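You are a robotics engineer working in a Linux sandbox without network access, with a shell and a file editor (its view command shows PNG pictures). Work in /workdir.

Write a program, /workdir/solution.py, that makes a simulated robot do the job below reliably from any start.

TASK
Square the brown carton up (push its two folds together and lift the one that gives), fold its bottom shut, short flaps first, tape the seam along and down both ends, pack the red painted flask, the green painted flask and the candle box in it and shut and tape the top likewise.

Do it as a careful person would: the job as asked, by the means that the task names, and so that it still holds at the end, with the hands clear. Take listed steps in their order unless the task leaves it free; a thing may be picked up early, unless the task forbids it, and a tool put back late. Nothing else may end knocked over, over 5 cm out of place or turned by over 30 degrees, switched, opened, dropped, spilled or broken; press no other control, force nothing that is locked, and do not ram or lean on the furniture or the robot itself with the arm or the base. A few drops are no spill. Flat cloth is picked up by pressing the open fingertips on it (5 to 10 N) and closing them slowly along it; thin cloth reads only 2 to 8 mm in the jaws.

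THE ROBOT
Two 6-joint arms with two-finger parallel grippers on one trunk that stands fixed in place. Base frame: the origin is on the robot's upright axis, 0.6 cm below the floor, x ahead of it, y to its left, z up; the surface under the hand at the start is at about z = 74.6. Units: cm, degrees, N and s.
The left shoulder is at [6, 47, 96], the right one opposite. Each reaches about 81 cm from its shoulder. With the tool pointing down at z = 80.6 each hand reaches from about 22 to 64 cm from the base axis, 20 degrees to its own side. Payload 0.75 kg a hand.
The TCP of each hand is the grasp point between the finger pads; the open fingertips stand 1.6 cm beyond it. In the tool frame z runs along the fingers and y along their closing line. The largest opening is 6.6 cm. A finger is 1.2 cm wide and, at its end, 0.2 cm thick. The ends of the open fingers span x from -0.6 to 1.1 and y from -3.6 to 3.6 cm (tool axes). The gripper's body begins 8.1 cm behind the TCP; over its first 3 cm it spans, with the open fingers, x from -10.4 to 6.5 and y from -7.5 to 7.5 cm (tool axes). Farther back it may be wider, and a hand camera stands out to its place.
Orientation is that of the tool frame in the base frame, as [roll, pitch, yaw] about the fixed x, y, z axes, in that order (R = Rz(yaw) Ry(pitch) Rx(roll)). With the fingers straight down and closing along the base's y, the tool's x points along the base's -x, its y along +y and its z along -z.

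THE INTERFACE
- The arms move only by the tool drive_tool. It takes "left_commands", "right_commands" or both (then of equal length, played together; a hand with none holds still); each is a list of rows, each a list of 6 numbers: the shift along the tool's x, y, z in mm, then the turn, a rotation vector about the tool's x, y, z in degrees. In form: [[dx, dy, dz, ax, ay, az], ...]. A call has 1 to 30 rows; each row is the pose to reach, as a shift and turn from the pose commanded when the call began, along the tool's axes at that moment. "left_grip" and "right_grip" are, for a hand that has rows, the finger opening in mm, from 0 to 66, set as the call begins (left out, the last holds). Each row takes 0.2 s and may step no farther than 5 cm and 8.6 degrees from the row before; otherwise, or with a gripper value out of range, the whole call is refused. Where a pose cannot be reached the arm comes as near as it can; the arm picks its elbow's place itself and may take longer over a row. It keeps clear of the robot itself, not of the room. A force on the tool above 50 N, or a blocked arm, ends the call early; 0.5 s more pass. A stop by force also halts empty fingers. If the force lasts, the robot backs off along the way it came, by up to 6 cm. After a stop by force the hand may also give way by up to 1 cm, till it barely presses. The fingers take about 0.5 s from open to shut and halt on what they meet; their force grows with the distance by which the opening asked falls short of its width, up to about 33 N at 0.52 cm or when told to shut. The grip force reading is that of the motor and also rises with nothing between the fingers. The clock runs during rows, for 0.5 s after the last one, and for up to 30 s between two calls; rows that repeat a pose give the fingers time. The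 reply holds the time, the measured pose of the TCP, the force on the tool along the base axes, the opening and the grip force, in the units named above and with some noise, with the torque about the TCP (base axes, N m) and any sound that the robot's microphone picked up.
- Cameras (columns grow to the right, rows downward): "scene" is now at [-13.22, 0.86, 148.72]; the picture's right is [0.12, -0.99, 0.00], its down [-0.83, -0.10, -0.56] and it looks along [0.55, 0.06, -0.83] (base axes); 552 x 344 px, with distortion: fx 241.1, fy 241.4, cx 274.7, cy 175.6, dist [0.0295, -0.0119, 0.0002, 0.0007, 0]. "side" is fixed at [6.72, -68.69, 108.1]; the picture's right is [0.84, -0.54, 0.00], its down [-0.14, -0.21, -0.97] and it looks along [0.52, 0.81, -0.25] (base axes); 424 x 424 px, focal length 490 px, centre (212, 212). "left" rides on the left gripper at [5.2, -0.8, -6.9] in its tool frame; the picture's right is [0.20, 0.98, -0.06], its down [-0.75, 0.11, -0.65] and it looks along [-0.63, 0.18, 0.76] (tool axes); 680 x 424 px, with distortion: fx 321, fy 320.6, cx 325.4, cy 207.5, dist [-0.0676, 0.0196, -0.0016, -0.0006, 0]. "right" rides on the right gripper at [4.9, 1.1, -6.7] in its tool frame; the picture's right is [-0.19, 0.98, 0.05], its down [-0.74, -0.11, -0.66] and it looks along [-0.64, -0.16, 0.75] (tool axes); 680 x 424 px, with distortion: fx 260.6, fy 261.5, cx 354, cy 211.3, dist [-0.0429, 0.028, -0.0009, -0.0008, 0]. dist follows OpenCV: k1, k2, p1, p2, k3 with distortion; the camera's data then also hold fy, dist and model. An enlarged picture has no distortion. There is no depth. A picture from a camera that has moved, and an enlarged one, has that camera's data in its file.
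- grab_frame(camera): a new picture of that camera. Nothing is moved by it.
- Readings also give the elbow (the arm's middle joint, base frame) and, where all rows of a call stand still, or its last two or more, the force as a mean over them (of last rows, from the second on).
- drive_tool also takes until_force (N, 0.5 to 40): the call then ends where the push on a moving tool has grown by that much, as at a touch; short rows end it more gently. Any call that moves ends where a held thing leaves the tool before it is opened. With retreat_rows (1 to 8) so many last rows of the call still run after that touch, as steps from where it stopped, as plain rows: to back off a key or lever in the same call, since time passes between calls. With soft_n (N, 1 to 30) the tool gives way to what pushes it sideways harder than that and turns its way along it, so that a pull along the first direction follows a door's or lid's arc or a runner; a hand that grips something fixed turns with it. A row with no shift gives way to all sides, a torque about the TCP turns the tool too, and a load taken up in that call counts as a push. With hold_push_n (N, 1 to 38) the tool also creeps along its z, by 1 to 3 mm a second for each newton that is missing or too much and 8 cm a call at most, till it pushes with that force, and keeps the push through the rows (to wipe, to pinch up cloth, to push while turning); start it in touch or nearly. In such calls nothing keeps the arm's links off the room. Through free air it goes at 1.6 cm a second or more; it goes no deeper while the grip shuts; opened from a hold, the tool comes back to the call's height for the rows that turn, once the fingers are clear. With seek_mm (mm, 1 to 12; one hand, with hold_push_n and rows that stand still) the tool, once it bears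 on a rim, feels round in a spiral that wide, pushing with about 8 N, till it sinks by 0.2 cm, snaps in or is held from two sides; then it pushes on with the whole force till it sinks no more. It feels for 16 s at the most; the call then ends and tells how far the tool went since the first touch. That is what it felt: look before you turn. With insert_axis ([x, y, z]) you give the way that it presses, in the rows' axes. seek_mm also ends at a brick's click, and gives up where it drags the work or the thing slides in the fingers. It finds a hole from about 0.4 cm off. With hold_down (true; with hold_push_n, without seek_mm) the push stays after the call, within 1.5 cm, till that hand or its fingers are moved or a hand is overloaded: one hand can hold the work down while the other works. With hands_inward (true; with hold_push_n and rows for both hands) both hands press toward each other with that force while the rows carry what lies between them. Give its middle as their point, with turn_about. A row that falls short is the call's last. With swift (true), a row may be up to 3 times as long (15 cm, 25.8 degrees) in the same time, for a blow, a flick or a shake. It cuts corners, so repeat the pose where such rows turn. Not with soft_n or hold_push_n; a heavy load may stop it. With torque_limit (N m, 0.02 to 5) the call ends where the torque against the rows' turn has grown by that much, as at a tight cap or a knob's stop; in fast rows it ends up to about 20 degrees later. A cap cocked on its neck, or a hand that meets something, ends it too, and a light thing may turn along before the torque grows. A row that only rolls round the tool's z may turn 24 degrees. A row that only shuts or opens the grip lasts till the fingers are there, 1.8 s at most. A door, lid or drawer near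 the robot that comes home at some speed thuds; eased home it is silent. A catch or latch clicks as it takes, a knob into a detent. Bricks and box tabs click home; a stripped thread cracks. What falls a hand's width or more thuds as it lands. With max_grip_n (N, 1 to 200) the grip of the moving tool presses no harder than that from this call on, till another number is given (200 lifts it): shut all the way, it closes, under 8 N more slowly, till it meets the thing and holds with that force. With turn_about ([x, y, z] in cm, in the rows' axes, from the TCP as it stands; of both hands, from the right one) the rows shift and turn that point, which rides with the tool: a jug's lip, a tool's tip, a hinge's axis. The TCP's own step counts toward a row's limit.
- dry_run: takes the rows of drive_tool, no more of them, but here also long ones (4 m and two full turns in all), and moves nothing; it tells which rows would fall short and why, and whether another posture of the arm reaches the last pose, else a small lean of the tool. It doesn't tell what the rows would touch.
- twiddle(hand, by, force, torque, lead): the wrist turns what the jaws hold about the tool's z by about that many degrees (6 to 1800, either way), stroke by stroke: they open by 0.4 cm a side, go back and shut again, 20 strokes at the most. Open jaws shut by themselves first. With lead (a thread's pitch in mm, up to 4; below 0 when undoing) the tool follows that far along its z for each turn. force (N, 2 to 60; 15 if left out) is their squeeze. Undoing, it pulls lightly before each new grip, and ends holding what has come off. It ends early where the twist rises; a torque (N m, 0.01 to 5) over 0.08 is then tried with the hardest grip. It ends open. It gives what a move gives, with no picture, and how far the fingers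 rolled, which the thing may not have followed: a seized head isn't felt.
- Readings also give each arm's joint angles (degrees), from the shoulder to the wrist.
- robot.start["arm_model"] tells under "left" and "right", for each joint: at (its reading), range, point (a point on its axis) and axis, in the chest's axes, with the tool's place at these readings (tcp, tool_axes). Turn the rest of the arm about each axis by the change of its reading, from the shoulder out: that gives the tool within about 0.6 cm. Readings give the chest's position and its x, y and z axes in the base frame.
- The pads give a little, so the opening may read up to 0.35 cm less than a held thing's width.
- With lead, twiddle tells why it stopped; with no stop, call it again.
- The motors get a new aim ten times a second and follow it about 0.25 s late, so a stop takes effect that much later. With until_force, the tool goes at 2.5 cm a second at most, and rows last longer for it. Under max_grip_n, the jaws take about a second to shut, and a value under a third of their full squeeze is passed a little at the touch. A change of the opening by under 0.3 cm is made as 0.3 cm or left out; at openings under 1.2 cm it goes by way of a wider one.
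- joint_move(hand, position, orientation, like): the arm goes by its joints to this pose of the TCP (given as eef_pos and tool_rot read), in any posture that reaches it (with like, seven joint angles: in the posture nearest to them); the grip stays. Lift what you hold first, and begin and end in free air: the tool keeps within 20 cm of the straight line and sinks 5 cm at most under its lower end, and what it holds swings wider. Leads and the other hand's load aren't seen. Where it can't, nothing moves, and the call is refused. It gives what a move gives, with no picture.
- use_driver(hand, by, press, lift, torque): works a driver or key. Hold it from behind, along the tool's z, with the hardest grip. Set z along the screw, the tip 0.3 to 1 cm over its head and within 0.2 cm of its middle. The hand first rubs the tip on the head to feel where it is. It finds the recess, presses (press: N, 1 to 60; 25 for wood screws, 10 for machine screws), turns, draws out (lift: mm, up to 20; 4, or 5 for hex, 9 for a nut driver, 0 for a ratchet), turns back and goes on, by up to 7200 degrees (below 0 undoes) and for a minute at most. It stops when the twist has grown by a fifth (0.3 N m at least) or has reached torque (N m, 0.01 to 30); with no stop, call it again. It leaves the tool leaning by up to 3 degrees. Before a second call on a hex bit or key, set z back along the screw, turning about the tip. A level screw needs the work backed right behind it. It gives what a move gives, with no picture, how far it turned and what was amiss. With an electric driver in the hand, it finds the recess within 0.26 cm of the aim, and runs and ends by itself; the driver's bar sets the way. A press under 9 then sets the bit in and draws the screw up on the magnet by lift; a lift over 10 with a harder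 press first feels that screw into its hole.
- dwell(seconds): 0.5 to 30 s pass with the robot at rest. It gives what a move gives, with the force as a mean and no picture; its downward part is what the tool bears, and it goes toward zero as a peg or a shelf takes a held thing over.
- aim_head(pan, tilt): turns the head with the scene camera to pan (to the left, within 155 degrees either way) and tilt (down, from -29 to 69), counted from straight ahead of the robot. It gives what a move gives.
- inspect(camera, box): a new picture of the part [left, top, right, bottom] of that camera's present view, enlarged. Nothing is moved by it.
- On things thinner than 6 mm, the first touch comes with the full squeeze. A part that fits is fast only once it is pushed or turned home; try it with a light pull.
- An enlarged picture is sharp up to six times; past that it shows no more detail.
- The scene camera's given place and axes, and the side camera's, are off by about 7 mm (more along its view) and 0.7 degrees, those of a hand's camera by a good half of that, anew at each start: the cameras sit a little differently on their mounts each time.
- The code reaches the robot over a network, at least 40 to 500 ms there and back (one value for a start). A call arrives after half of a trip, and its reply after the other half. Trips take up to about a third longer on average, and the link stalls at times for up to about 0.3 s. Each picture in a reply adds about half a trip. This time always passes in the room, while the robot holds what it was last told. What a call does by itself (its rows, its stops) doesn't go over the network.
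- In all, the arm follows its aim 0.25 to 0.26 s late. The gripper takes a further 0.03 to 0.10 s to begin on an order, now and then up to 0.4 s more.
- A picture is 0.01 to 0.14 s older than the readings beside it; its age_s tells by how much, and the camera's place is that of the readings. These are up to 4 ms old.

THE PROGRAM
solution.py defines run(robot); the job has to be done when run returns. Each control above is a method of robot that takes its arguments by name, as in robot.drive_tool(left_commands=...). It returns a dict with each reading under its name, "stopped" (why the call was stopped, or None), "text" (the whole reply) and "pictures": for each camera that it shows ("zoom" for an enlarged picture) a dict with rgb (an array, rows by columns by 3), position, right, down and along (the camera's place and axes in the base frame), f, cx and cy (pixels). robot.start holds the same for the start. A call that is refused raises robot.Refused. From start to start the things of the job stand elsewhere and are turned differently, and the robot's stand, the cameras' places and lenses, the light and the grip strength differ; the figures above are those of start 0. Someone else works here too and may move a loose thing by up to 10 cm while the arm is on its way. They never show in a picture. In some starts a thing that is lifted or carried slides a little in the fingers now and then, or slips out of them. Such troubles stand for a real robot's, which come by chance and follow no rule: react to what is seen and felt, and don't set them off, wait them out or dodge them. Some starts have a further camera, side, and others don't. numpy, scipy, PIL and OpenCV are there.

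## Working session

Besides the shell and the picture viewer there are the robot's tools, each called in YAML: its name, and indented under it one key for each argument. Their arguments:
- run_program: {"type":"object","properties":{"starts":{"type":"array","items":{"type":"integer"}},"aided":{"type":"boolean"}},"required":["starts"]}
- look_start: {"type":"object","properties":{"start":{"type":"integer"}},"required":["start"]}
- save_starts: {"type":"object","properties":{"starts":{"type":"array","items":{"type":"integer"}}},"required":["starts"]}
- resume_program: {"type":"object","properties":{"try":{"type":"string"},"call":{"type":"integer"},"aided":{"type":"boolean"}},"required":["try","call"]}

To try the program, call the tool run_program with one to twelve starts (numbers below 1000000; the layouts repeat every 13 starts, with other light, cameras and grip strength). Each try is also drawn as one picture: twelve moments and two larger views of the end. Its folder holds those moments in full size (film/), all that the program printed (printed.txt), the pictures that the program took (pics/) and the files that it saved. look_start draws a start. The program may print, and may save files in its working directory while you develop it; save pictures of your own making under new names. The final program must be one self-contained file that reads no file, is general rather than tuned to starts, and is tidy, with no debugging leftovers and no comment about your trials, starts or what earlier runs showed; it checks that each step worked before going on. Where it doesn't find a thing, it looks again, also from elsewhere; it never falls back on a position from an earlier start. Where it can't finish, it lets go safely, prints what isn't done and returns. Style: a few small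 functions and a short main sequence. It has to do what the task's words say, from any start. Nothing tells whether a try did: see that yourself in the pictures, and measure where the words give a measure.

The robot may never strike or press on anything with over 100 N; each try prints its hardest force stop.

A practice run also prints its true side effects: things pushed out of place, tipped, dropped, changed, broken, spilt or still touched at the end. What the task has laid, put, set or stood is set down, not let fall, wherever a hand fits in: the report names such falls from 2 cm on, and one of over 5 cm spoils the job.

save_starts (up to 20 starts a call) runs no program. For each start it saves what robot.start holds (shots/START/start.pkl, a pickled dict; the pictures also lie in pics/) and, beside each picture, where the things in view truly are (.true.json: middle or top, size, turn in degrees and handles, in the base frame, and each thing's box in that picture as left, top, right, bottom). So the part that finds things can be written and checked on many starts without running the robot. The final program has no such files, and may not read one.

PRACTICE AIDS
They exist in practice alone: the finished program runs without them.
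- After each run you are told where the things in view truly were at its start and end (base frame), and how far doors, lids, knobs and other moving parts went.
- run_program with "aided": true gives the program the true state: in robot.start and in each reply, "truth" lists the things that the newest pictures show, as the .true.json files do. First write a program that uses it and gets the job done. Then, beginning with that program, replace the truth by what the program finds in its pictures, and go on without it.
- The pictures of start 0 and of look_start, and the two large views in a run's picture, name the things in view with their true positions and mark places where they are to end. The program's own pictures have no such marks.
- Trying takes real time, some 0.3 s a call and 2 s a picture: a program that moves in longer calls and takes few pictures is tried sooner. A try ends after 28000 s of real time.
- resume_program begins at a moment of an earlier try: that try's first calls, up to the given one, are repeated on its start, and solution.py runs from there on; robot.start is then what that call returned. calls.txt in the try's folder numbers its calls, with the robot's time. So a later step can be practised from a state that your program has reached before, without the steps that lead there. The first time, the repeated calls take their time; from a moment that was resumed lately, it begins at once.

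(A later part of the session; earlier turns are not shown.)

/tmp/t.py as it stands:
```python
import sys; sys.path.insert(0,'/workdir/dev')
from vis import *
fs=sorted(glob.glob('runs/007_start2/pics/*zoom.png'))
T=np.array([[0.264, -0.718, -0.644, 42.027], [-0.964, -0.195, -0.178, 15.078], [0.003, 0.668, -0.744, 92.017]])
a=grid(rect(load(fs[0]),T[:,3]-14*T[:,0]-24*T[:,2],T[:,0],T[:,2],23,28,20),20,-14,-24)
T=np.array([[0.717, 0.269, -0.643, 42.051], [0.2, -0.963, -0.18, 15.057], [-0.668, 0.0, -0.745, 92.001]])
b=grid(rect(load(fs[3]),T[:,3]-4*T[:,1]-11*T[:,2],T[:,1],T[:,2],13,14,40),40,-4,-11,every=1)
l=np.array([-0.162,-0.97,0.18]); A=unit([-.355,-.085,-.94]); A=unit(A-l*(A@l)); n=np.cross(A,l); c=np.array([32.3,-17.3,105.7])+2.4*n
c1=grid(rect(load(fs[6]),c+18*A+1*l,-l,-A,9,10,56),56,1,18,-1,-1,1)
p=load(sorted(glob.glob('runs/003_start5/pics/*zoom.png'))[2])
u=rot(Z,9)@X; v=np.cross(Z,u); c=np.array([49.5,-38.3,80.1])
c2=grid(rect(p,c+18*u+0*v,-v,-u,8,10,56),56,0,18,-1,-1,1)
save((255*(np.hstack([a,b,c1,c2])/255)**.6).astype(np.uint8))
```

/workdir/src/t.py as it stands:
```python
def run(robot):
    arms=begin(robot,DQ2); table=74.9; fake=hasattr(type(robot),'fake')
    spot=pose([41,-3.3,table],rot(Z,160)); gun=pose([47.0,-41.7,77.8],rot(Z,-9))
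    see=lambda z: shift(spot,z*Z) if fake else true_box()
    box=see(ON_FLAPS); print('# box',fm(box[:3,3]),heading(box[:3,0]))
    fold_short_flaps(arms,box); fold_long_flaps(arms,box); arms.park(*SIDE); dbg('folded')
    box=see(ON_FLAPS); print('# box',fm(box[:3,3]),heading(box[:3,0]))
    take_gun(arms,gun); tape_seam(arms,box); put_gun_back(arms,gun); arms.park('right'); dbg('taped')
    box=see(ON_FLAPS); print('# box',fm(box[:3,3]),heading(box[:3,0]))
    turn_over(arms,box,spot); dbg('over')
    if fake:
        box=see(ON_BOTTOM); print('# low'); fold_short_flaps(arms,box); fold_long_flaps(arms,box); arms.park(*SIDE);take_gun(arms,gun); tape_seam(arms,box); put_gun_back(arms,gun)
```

```bash
cd /workdir && ls && ls src && cat src/a_base.py
```

```text
__pycache__
dev
fake.py
last.sh
mk.sh
mont.py
pics
runs
shots
show_truth.py
solution.py
src
start0
a_base.py
b_vision.py
c_steps.py
dbg.py
t.py
t2.py
t3.py
t4.py
t5.py
t6.py
t7.py
t_all.py
t_reach.py
t_scan.py
import cv2
import numpy as np
from scipy.ndimage import gaussian_filter, map_coordinates
from scipy.optimize import least_squares
from scipy.spatial.transform import Rotation

# ---------------------------------------------------------------- geometry (cm, degrees, N)

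X, Y, Z = np.eye(3)
NONE = np.zeros(3)
DOWN = np.diag([-1., 1, -1])
TIP = 1.6  # fingertips beyond the TCP
inv, norm = np.linalg.inv, np.linalg.norm


class Failed(Exception):
    """A step could not be done."""


def cosd(a):
    return np.cos(np.radians(a))


def sind(a):
    return np.sin(np.radians(a))


def wrap(a, period=360):
    return (a + period / 2) % period - period / 2


def heading(v):
    return np.degrees(np.arctan2(v[1], v[0]))


def rot(axis, a):
    return cv2.Rodrigues(np.radians(a) / norm(axis) * np.asarray(axis, float))[0]


def rotvec(R):
    return Rotation.from_matrix(R).as_rotvec(degrees=True)


def turned(v):
    return cv2.Rodrigues(np.radians(np.asarray(v, float)))[0]


def pose(p=NONE, R=np.eye(3)):
    T = np.eye(4)
    T[:3, :3], T[:3, 3] = R, p
    return T


def place(T, points):
    return np.asarray(points, float) @ T[:3, :3].T + T[:3, 3]


def shift(T, d):
    return pose(d) @ T


def blend(A, B, k):
    return pose(A[:3, 3] + k * (B - A)[:3, 3], A[:3, :3] @ turned(k * rotvec(A[:3, :3].T @ B[:3, :3])))


def tips(frame, p, toward, tilt, roll=0):
    """TCP pose with the fingertips at p of a frame, pointing toward a heading, tilted from straight down."""
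    return frame @ pose(p, rot(Z, toward) @ rot(Y, -tilt) @ DOWN @ rot(Z, roll)) @ pose(-TIP * Z)


# ---------------------------------------------------------------- the arms

SIDE = {"left": 1, "right": -1}
SHOULDER = {hand: np.array([6, 47 * s, 96.]) for hand, s in SIDE.items()}
UPPER, FORE, PALM, KINK = 30.58, 30., 20., 11.25
LOW = np.array([-175, -104, 22, -175, -105, -175.])
HIGH = np.array([175, 70, 178, 175, 126, 175.])
PLAY = np.array([.12, .84, .52, .27, .27, .25])  # how far friction leaves each joint behind
SAG = np.array([0, .6, .45, .65, .4, 0])  # droop for 30 cm of lever
STIFF = np.array([130, 400, 400, 120, 120, 15.])  # N cm a degree


def chain(hand, q):
    """TCP pose for six joint angles, and a point and the axis of each joint."""
    s, S = SIDE[hand], SHOULDER[hand]
    A = rot(Z, -s * q[0])
    E = S + UPPER * (A @ rot(Y, q[1] + KINK))[:, 2]
    C = A @ rot(Y, q[1] + q[2])
    W = E + FORE * C[:, 2]
    D = C @ rot(Z, -s * q[3])
    G = D @ rot(Y, q[4]) @ rot(Z, -s * q[5])
    axes = [-s * Z, A[:, 1], A[:, 1], -s * C[:, 2], D[:, 1], -s * G[:, 2]]
    return pose(W + PALM * G[:, 2], G), np.array([S, S, E, W, W, W]), np.array(axes)


def forward(hand, q):
    return chain(hand, q)[0]


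def inverse(hand, T, flip=False):
    """Joint angles for a TCP pose; flip takes the posture with the wrist bent the other way."""
    s = SIDE[hand]
    w = T[:3, 3] - PALM * T[:3, 2] - SHOULDER[hand]
    d = min(norm(w), UPPER + FORE - .01)
    rise = np.degrees(np.arctan2(norm(w[:2]), w[2]) - np.arccos((UPPER**2 + d * d - FORE**2) / (2 * UPPER * d)))
    bend = 180 - np.degrees(np.arccos((UPPER**2 + FORE**2 - d * d) / (2 * UPPER * FORE)))
    M = (rot(Z, heading(w)) @ rot(Y, rise + bend)).T @ T[:3, :3]
    a, b, c = heading(M[:, 2]), np.degrees(np.arccos(np.clip(M[2, 2], -1, 1))), heading([-M[2, 0], M[2, 1]])
    if flip:
        a, b, c = wrap(a + 180), -b, wrap(c + 180)
    return np.array([-s * heading(w), rise - KINK, bend + KINK, -s * a, b, -s * c])


def leeway(hand, way, flip):
    """Degrees by which a row of poses keeps off the joint limits and off the straight wrist."""
    Q = np.array([inverse(hand, T, flip) for T in way])
    if len(Q) > 1 and abs(np.diff(Q, axis=0)).max() > 150:
        return -99.
    return min((Q - LOW).min(), (HIGH - Q).min(), abs(Q[:, 4]).min() - 5)


def best_leeway(hand, way):
    return max(leeway(hand, way, False), leeway(hand, way, True))


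def stretch(hand, T):
    """Measure of the arm's weight on its shoulder at a pose."""
    points = chain(hand, inverse(hand, T))[1] - SHOULDER[hand]
    return norm(points[3, :2]) + .6 * norm(points[2, :2])


class Arm:
    """What is known of one arm and what it was last told."""

    def __init__(self, hand):
        self.hand = hand
        self.zero = np.zeros(6)  # true minus read joint angles
        self.trim = np.zeros(6)  # measured rest of the lag
        self.play = np.zeros(6)  # side of its friction band that each joint is on
        self.force, self.point = NONE, TIP * Z  # push on the work, and where on the tool it acts
        self.load, self.middle = 0., NONE  # weight carried, and where on the tool it acts
        self.goal = self.sent = None

    def command(self, q):
        """Pose to ask for so that the soft joints end up at q while they bear their loads."""
        q = q - self.zero
        T, points, axes = chain(self.hand, q)

        def torque(at, force):
            return (np.cross(at - points, force) * axes).sum(1)

        mass = np.array([(T[:3, 3] + points[3]) / 2] * 3 + [T[:3, 3]] * 3)
        loads = torque(place(T, self.point), self.force) + torque(place(T, self.middle), self.load * Z)
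        return forward(self.hand, q + SAG * torque(mass, Z) / 30 + loads / STIFF + self.play * PLAY + self.trim)


class Arms:
    """Moves the hands through true poses, making up for joint offsets, friction and give."""

    def __init__(self, robot):
        self.robot, self.heard = robot, []
        self.arm = {hand: Arm(hand) for hand in SIDE}
        self.now = robot.dwell(seconds=.5)
        for hand in SIDE:
            self.restart(hand)

    def read(self, hand):
        return np.delete(self.now[hand + "_joint angles"], 2)

    def at(self, hand):
        return forward(hand, self.read(hand) + self.arm[hand].zero)

    def goal(self, hand):
        return forward(hand, self.arm[hand].goal)

    def miss(self, hand):
        """From where the working point of the tool should be to where it is."""
        return place(self.at(hand) - self.goal(hand), self.arm[hand].point)

    def opening(self, hand):
        return self.now[hand + "_grip_width"]

    def restart(self, hand):
        """Go on from where the hand has got to."""
        arm = self.arm[hand]
        arm.force, arm.play, arm.trim = NONE, np.zeros(6), np.zeros(6)
        arm.goal = self.read(hand) + arm.zero
        arm.sent = arm.command(arm.goal)

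    def anchor(self, hand):
        """Give the present goal as an absolute pose, so that later rows count from a known one."""
        arm = self.arm[hand]
        T = arm.command(arm.goal)
        angles = Rotation.from_matrix(T[:3, :3]).as_euler("xyz", degrees=True)
        self.now = self.robot.joint_move(hand=hand, position=T[:3, 3].tolist(), orientation=angles.tolist(),
                                         like=np.insert(arm.goal - arm.zero, 2, 0).tolist())
        arm.sent = T

    def drive(self, rows, **options):
        """Play rows of (joint angles, push) for one hand or both."""
        count = max(map(len, rows.values()))
        for first in range(0, count, 30):
            for hand, way in rows.items():
                arm, commands = self.arm[hand], []
                back = inv(arm.sent)
                for i in range(first, min(first + 30, count)):
                    q, arm.force = way[min(i, len(way) - 1)]
                    arm.play = np.clip(arm.play + np.clip((q - arm.goal) / .1, -1.4, 1.4), -1, 1)
                    arm.goal, arm.sent = q, arm.command(q)
                    step = back @ arm.sent
                    commands.append([*map(float, 10 * step[:3, 3]), *map(float, rotvec(step[:3, :3]))])
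                options[hand + "_commands"] = commands
            self.now = self.robot.drive_tool(**options)
            self.heard += [line for line in self.now["text"].splitlines() if line.startswith("heard")]
            if self.now["stopped"]:
                for hand in rows:
                    self.restart(hand)
                raise Failed(f"the arm was stopped: {self.now['stopped']}")

    def move(self, left=None, right=None, step=2., turn=5., push=None, hold=0, **options):
        """Go in straight lines through one pose or a list; push gives a hand's force, for all or for each."""
        ways = {h: np.reshape(w, (-1, 4, 4)) for h, w in (("left", left), ("right", right)) if w is not None}
        forces = {h: np.reshape((push or {}).get(h, NONE), (-1, 3)) for h in ways}
        last = {h: (self.goal(h), self.arm[h].force) for h in ways}
        rows = {h: [] for h in ways}
        for i in range(max(map(len, ways.values()))):
            aims = {h: (ways[h][:i + 1][-1], forces[h][:i + 1][-1]) for h in ways}
            count = 1
            for h, (T, force) in aims.items():
                change = inv(last[h][0]) @ T
                length = norm(change[:3, 3]) + norm(force - last[h][1]) / 4
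                count = max(count, int(np.ceil(max(length / step, norm(rotvec(change[:3, :3])) / turn))))
            for h, (T, force) in aims.items():
                for k in np.linspace(0, 1, count + 1)[1:]:
                    q = inverse(h, blend(last[h][0], T, k), self.arm[h].goal[4] < 0)
                    rows[h].append((q, last[h][1] + k * (force - last[h][1])))
            last = aims
        self.drive({h: way + way[-1:] * hold for h, way in rows.items()}, **options)

    def sweep(self, hand, T, flip, point, step):
        """Rows that take a point of the tool straight to its place in T while the wrist joints turn evenly."""
        start, end = self.arm[hand].goal, inverse(hand, T, flip)
        a, b = place(self.goal(hand), point), place(T, point)
        count = int(max(norm(b - a) / step, abs(end - start).max() / (3 * step))) + 1
        while True:
            way = [start]
            for k in np.linspace(0, 1, count + 1)[1:]:
                q = start + k * (end - start)
                for _ in range(8):
                    now, points, axes = chain(hand, q)
                    J = np.radians(np.cross(axes[:3], place(now, point) - points[:3])).T
                    miss = a + k * (b - a) - place(now, point)
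                    q[:3] += np.linalg.solve(J.T @ J + 1e-3 * np.eye(3), J.T @ miss)
                    q[2] = max(q[2], min(LOW[2] + 6, start[2], end[2]))
                way.append(q)
            turns = [forward(hand, q)[:3, :3] for q in way]
            if max(norm(rotvec(A.T @ B)) for A, B in zip(turns, turns[1:])) < 6.5:
                return [(q, NONE) for q in way[1:]]
            count += count // 4 + 1

    def fly(self, left=None, right=None, step=3., point=NONE, **options):
        """Go through free air to the first of some poses, in the posture that suits them all."""
        rows = {}
        for hand, way in (("left", left), ("right", right)):
            if way is not None:
                way = np.reshape(way, (-1, 4, 4))
                flip = leeway(hand, way, False) < min(15, leeway(hand, way, True) - 1)
                rows[hand] = self.sweep(hand, way[0], flip, point, step)
        self.drive(rows, **options)
        for hand in rows:
            if abs(self.read(hand) + self.arm[hand].zero - self.arm[hand].goal).max() > 20:
                self.anchor(hand)

    def grip(self, hand, mm, **options):
        self.drive({hand: [(self.arm[hand].goal, self.arm[hand].force)] * 4}, **{hand + "_grip": mm}, **options)

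    def park(self, *hands, **options):
        """Take the hands out of the head camera's view of the work."""
        self.fly(**{h: pose([32, 40 * SIDE[h], 108], DOWN) for h in hands}, **options)
```

```bash
cd /workdir && cat src/b_vision.py && cat src/t7.py && cat mk.sh
```

```text
# ---------------------------------------------------------------- seeing

HALF = np.array([10.18, 7.68])  # the middle planes of the carton's walls
BOARD, FLAP, WALL = .36, 7.6, 9.1
ON_FLAPS, ON_BOTTOM = WALL + FLAP, WALL + BOARD / 2  # height of the upper creases over the table


def nudge(v):
    return pose(v[:3], turned(v[3:6]))


def spread(T):
    return np.r_[T[:3, 3], rotvec(T[:3, :3])]


def camera_pose(picture):
    return pose(picture["position"], np.c_[picture["right"], picture["down"], picture["along"]])


class View:
    """A picture, freed of distortion and colour cast, with the pose of its camera."""

    def __init__(self, picture, T):
        f, rgb = picture["f"], picture["rgb"]
        self.pose = T
        self.K = np.array([[f, 0, picture["cx"] - .5], [0, picture.get("fy") or f, picture["cy"] - .5], [0, 0, 1]])
        if picture.get("dist") is not None:
            rgb = cv2.undistort(rgb, self.K, np.array(picture["dist"], float))
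        rgb = cv2.GaussianBlur(rgb.astype(np.float32), (0, 0), .8)
        self.rgb = rgb / np.median(rgb[rgb[..., 2] >= np.percentile(rgb[..., 2], 85)], axis=0)

    def project(self, points):
        p = place(inv(self.pose), points) @ self.K.T
        return p[..., :2] / np.maximum(p[..., 2:], 1)


def sample(image, at):
    return map_coordinates(image, [at[..., 1], at[..., 0]], order=1, cval=np.nan)


def ramp(value, low, high):
    return np.clip((value - low) / (high - low), 0, 1)


def brown(view):
    """How much each pixel looks like card; nan where the dark robot hides the scene."""
    r, g, b = view.rgb.transpose(2, 0, 1)
    warm = (r - b) / (r + b + .08)
    robot = cv2.morphologyEx(np.uint8((r < .42) & (warm < .12)), cv2.MORPH_OPEN, np.ones((7, 7)))
    return np.where(cv2.dilate(robot, np.ones((7, 7))), np.nan, ramp(warm, .06, .2))


def block(x, y, z):
    return np.array(np.meshgrid(x, y, z), float).reshape(3, -1).T


def outline(view, parts, gap=5):
    """Points on the outline of some convex parts, as weights of their corners, and their outward normals."""
    uv = view.project(np.vstack(parts))
    ends = np.cumsum([0] + [len(part) for part in parts])
    covered, weights, normals = np.zeros(view.rgb.shape[:2], np.float32), [], []
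    for first, last in zip(ends, ends[1:]):
        hull = first + cv2.convexHull(np.float32(uv[first:last]), returnPoints=False).ravel()
        cv2.fillConvexPoly(covered, np.int32(16 * uv[hull].clip(-9999, 9999)), 1, shift=4)
        for i, j in zip(hull, np.roll(hull, -1)):
            d = uv[j] - uv[i]
            count = min(60, int(norm(d) / gap + .5))
            for k in (np.arange(count) + .5) / max(count, 1):
                weights.append(np.bincount([i, j], [1 - k, k], len(uv)))
                normals.append([d[1] / norm(d), -d[0] / norm(d)])
    weights, normals = np.array(weights), np.array(normals)
    free = ~(sample(covered, weights @ uv + 3 * normals) + sample(covered, weights @ uv + 6 * normals) > .3)
    return weights[free], normals[free]


def search(view, colour, parts, guess, reach, turns, step=1.):
    """Pose on the table, near a guess, at which the parts' outline best divides their colour from the rest."""
    steps = np.arange(-reach, reach + .01, step)
    shifts, best = block(steps, steps, [0]), (-np.inf, guess)
    margin = .8 * step * view.K[0, 0] / norm(guess[:3, 3] - view.pose[:3, 3])
    for a in turns:
        T = pose(guess[:3, 3], rot(Z, a) @ guess[:3, :3])
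        weights, normals = outline(view, [place(T, part) for part in parts], 10)
        uv = view.project(weights @ place(T, np.vstack(parts)) + shifts[:, None])
        score = np.nansum(sample(colour, uv - margin * normals) - sample(colour, uv + margin * normals), axis=1)
        if score.max() / len(weights) > best[0]:
            best = score.max() / len(weights), shift(T, shifts[score.argmax()])
    return best[1]


def refine(view, colour, model, x, scatter, widths=(12, 8, 5, 3, 2)):
    """Parameters that lay a model's outline on the edges of a colour, and the share of it that finds an edge."""
    start = x = np.array(x, float)
    for width in widths:
        weights, normals = outline(view, model(x))
        uv, steps = view.project(weights @ np.vstack(model(x))), np.arange(-width, width + .01, .2)
        lines = uv[:, None] + steps[:, None] * normals[:, None]
        drop = sample(colour, lines - 1.2 * normals[:, None]) - sample(colour, lines + 1.2 * normals[:, None])
        drop = np.nan_to_num(drop)
        peak = drop * (abs(steps - steps[drop.argmax(1)][:, None]) < 2)
        peak = np.maximum(peak - .7 * drop.max(1, keepdims=True), 0) + 1e-9
        edges = uv + (peak @ steps / peak.sum(1))[:, None] * normals
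        found = drop.max(1) > .25

        def misses(x):
            return ((view.project(weights @ np.vstack(model(x))) - edges) * normals).sum(1)[found]

        x = least_squares(lambda x: np.r_[misses(x), (x - start) / scatter], x, loss="cauchy",
                          f_scale=width / 4, max_nfev=12).x
    shown = np.isfinite(sample(colour, uv - 3 * normals) + sample(colour, uv + 3 * normals))
    return x, (abs(misses(x)) < 1.5).sum() / max(shown.sum(), .3 * len(shown))


def flat_carton():
    """The upper side of the flat carton, from the table under its middle; x points to the right fold."""
    parts = []
    for left, right, half in (-17.5, -2.5, 4.2), (-2.5, 17.5, 4.55):
        parts += [block([left, right], [-half, half], [0]), block([left + .3, right - .3], [-half - 7.52, half + 7.52], [0])]
    return [part + np.interp(part[:, :1], [-17.5, -2.5], [.72, 1.24]) * Z for part in parts]


def lit_card(view):
    """Like brown, but falling off at the shaded sides of the flat carton too."""
    card, warm = brown(view), view.rgb[..., 0] - view.rgb[..., 2]
    return 0 * card + warm / np.median(np.r_[warm[card > .9], .3])


class Eyes:
    """The cameras, with what has been learnt about their mounts."""

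    def __init__(self, arms):
        self.arms, self.robot = arms, arms.robot
        self.error = {camera: np.zeros(6) for camera in ("scene", *SIDE)}
        self.robot.aim_head(pan=0, tilt=52)
        self.wide = self.robot.grab_frame(camera="scene")["pictures"]["scene"]

    def scene(self, centre, radius):
        """Enlarged picture from the head of what lies around a point."""
        wide = View(self.wide, camera_pose(self.wide))
        size = np.array(wide.rgb.shape[1::-1])
        half = radius * wide.K[0, 0] / norm(centre - wide.pose[:3, 3]) * size / size[1]
        box = np.clip(wide.project(centre) + [-half, half], 0, size)
        picture = self.robot.inspect(camera="scene", box=[int(v) for v in box.ravel()])["pictures"]["zoom"]
        return View(picture, wide.pose @ nudge(self.error["scene"]) @ inv(wide.pose) @ camera_pose(picture))

    def hand(self, hand):
        self.arms.now = self.robot.grab_frame(camera=hand)
        picture = self.arms.now["pictures"][hand]
        mount = inv(forward(hand, self.arms.read(hand))) @ camera_pose(picture)
        return View(picture, self.arms.at(hand) @ mount @ nudge(self.error[hand]))


def view_poses(hand, centre, count, distance=34):
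    """Some widely differing TCP poses from which a hand's camera sees a point."""
    own, poses = heading(SHOULDER[hand] - centre), []
    for side, zenith, roll in block(range(-60, 61, 20), [5, 20, 35, 50], range(-150, 151, 30)):
        R = rot(Z, own + side + 180) @ rot(Y, -zenith) @ DOWN @ rot(Z, roll)
        T = pose(centre - distance * R[:, 2], R @ rot(Y, 28)) @ pose([-5, 0, 7])
        q = inverse(hand, T)
        if leeway(hand, [T], False) > 16 and 50 < q[2] < 155 and T[2, 3] > centre[2] + 16 and T[0, 3] < centre[0] + 10:
            poses.append((q, T))
    chosen = [min(poses, key=lambda p: norm(p[0][[3, 5]]))]
    while len(chosen) < count:
        chosen.append(max(poses, key=lambda p: min(norm((p[0] - q) * [2, 2, 2, 1, 1.5, .7]) for q, _ in chosen)))
    return [T for _, T in sorted(chosen, key=lambda p: p[0][5])]
def run(robot):
    arms=begin(robot); fake=hasattr(type(robot),'fake'); eyes=Eyes(arms); arms.park(*SIDE)
    D={'wide':eyes.wide}
    D['scene']=vars(eyes.scene(np.array([43,-10,75.]),22)); D['tray']=vars(eyes.scene(np.array([48,25,77.]),15)); D['gun']=vars(eyes.scene(np.array([45,-42,77.]),20)); D['truth']=dict(SPY.truth)
    t=SPY.truth.get('brown carton',dict(centre=[45,-2,75],yaw=-90)); c=t['centre']+rot(Z,t['yaw'])@[7.5,0,0]; D['views']=[]
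    for h in SIDE:
        for T in view_poses(h,c,10):
            arms.fly(**{h:T},step=4.); v=eyes.hand(h); D['views'].append((h,arms.read(h),vars(v),arms.arm[h].goal,arms.arm[h].play))
            if fake: print('#',h,fm(arms.read(h),0),fm(T[:3,3],0))
        arms.park(h)
    D['scene2']=vars(eyes.scene(c,15)); D['truth2']=dict(SPY.truth)
    pickle.dump(D,open('cal.pkl','wb'))
#!/bin/bash
# mk.sh [test.py] [RUN CALL] : dev build of solution.py = src/[a-f]_*.py + dbg + test (+ arm state of that moment)
cd /workdir; cat src/[a-f]_*.py src/dbg.py ${1:-src/t.py} > solution.py
if [ -n "$3" ]; then python3 - "$2" "$3" >> solution.py <<'PY'
import sys,glob,pickle
f=glob.glob(f'/workdir/runs/{sys.argv[1]}*/states.pkl'); S=pickle.load(open(f[0],'rb')) if f else {}
if S: off=len(open(f[0].replace('states.pkl','calls.txt')).readlines())-max(S); S={k+off:v for k,v in S.items()}
print(f'BASE={sys.argv[2]}; STATE={S.get(int(sys.argv[2]))!r}')
if int(sys.argv[2]) not in S: print('no state',file=sys.stderr)
PY
fi
python3 -m py_compile solution.py
```

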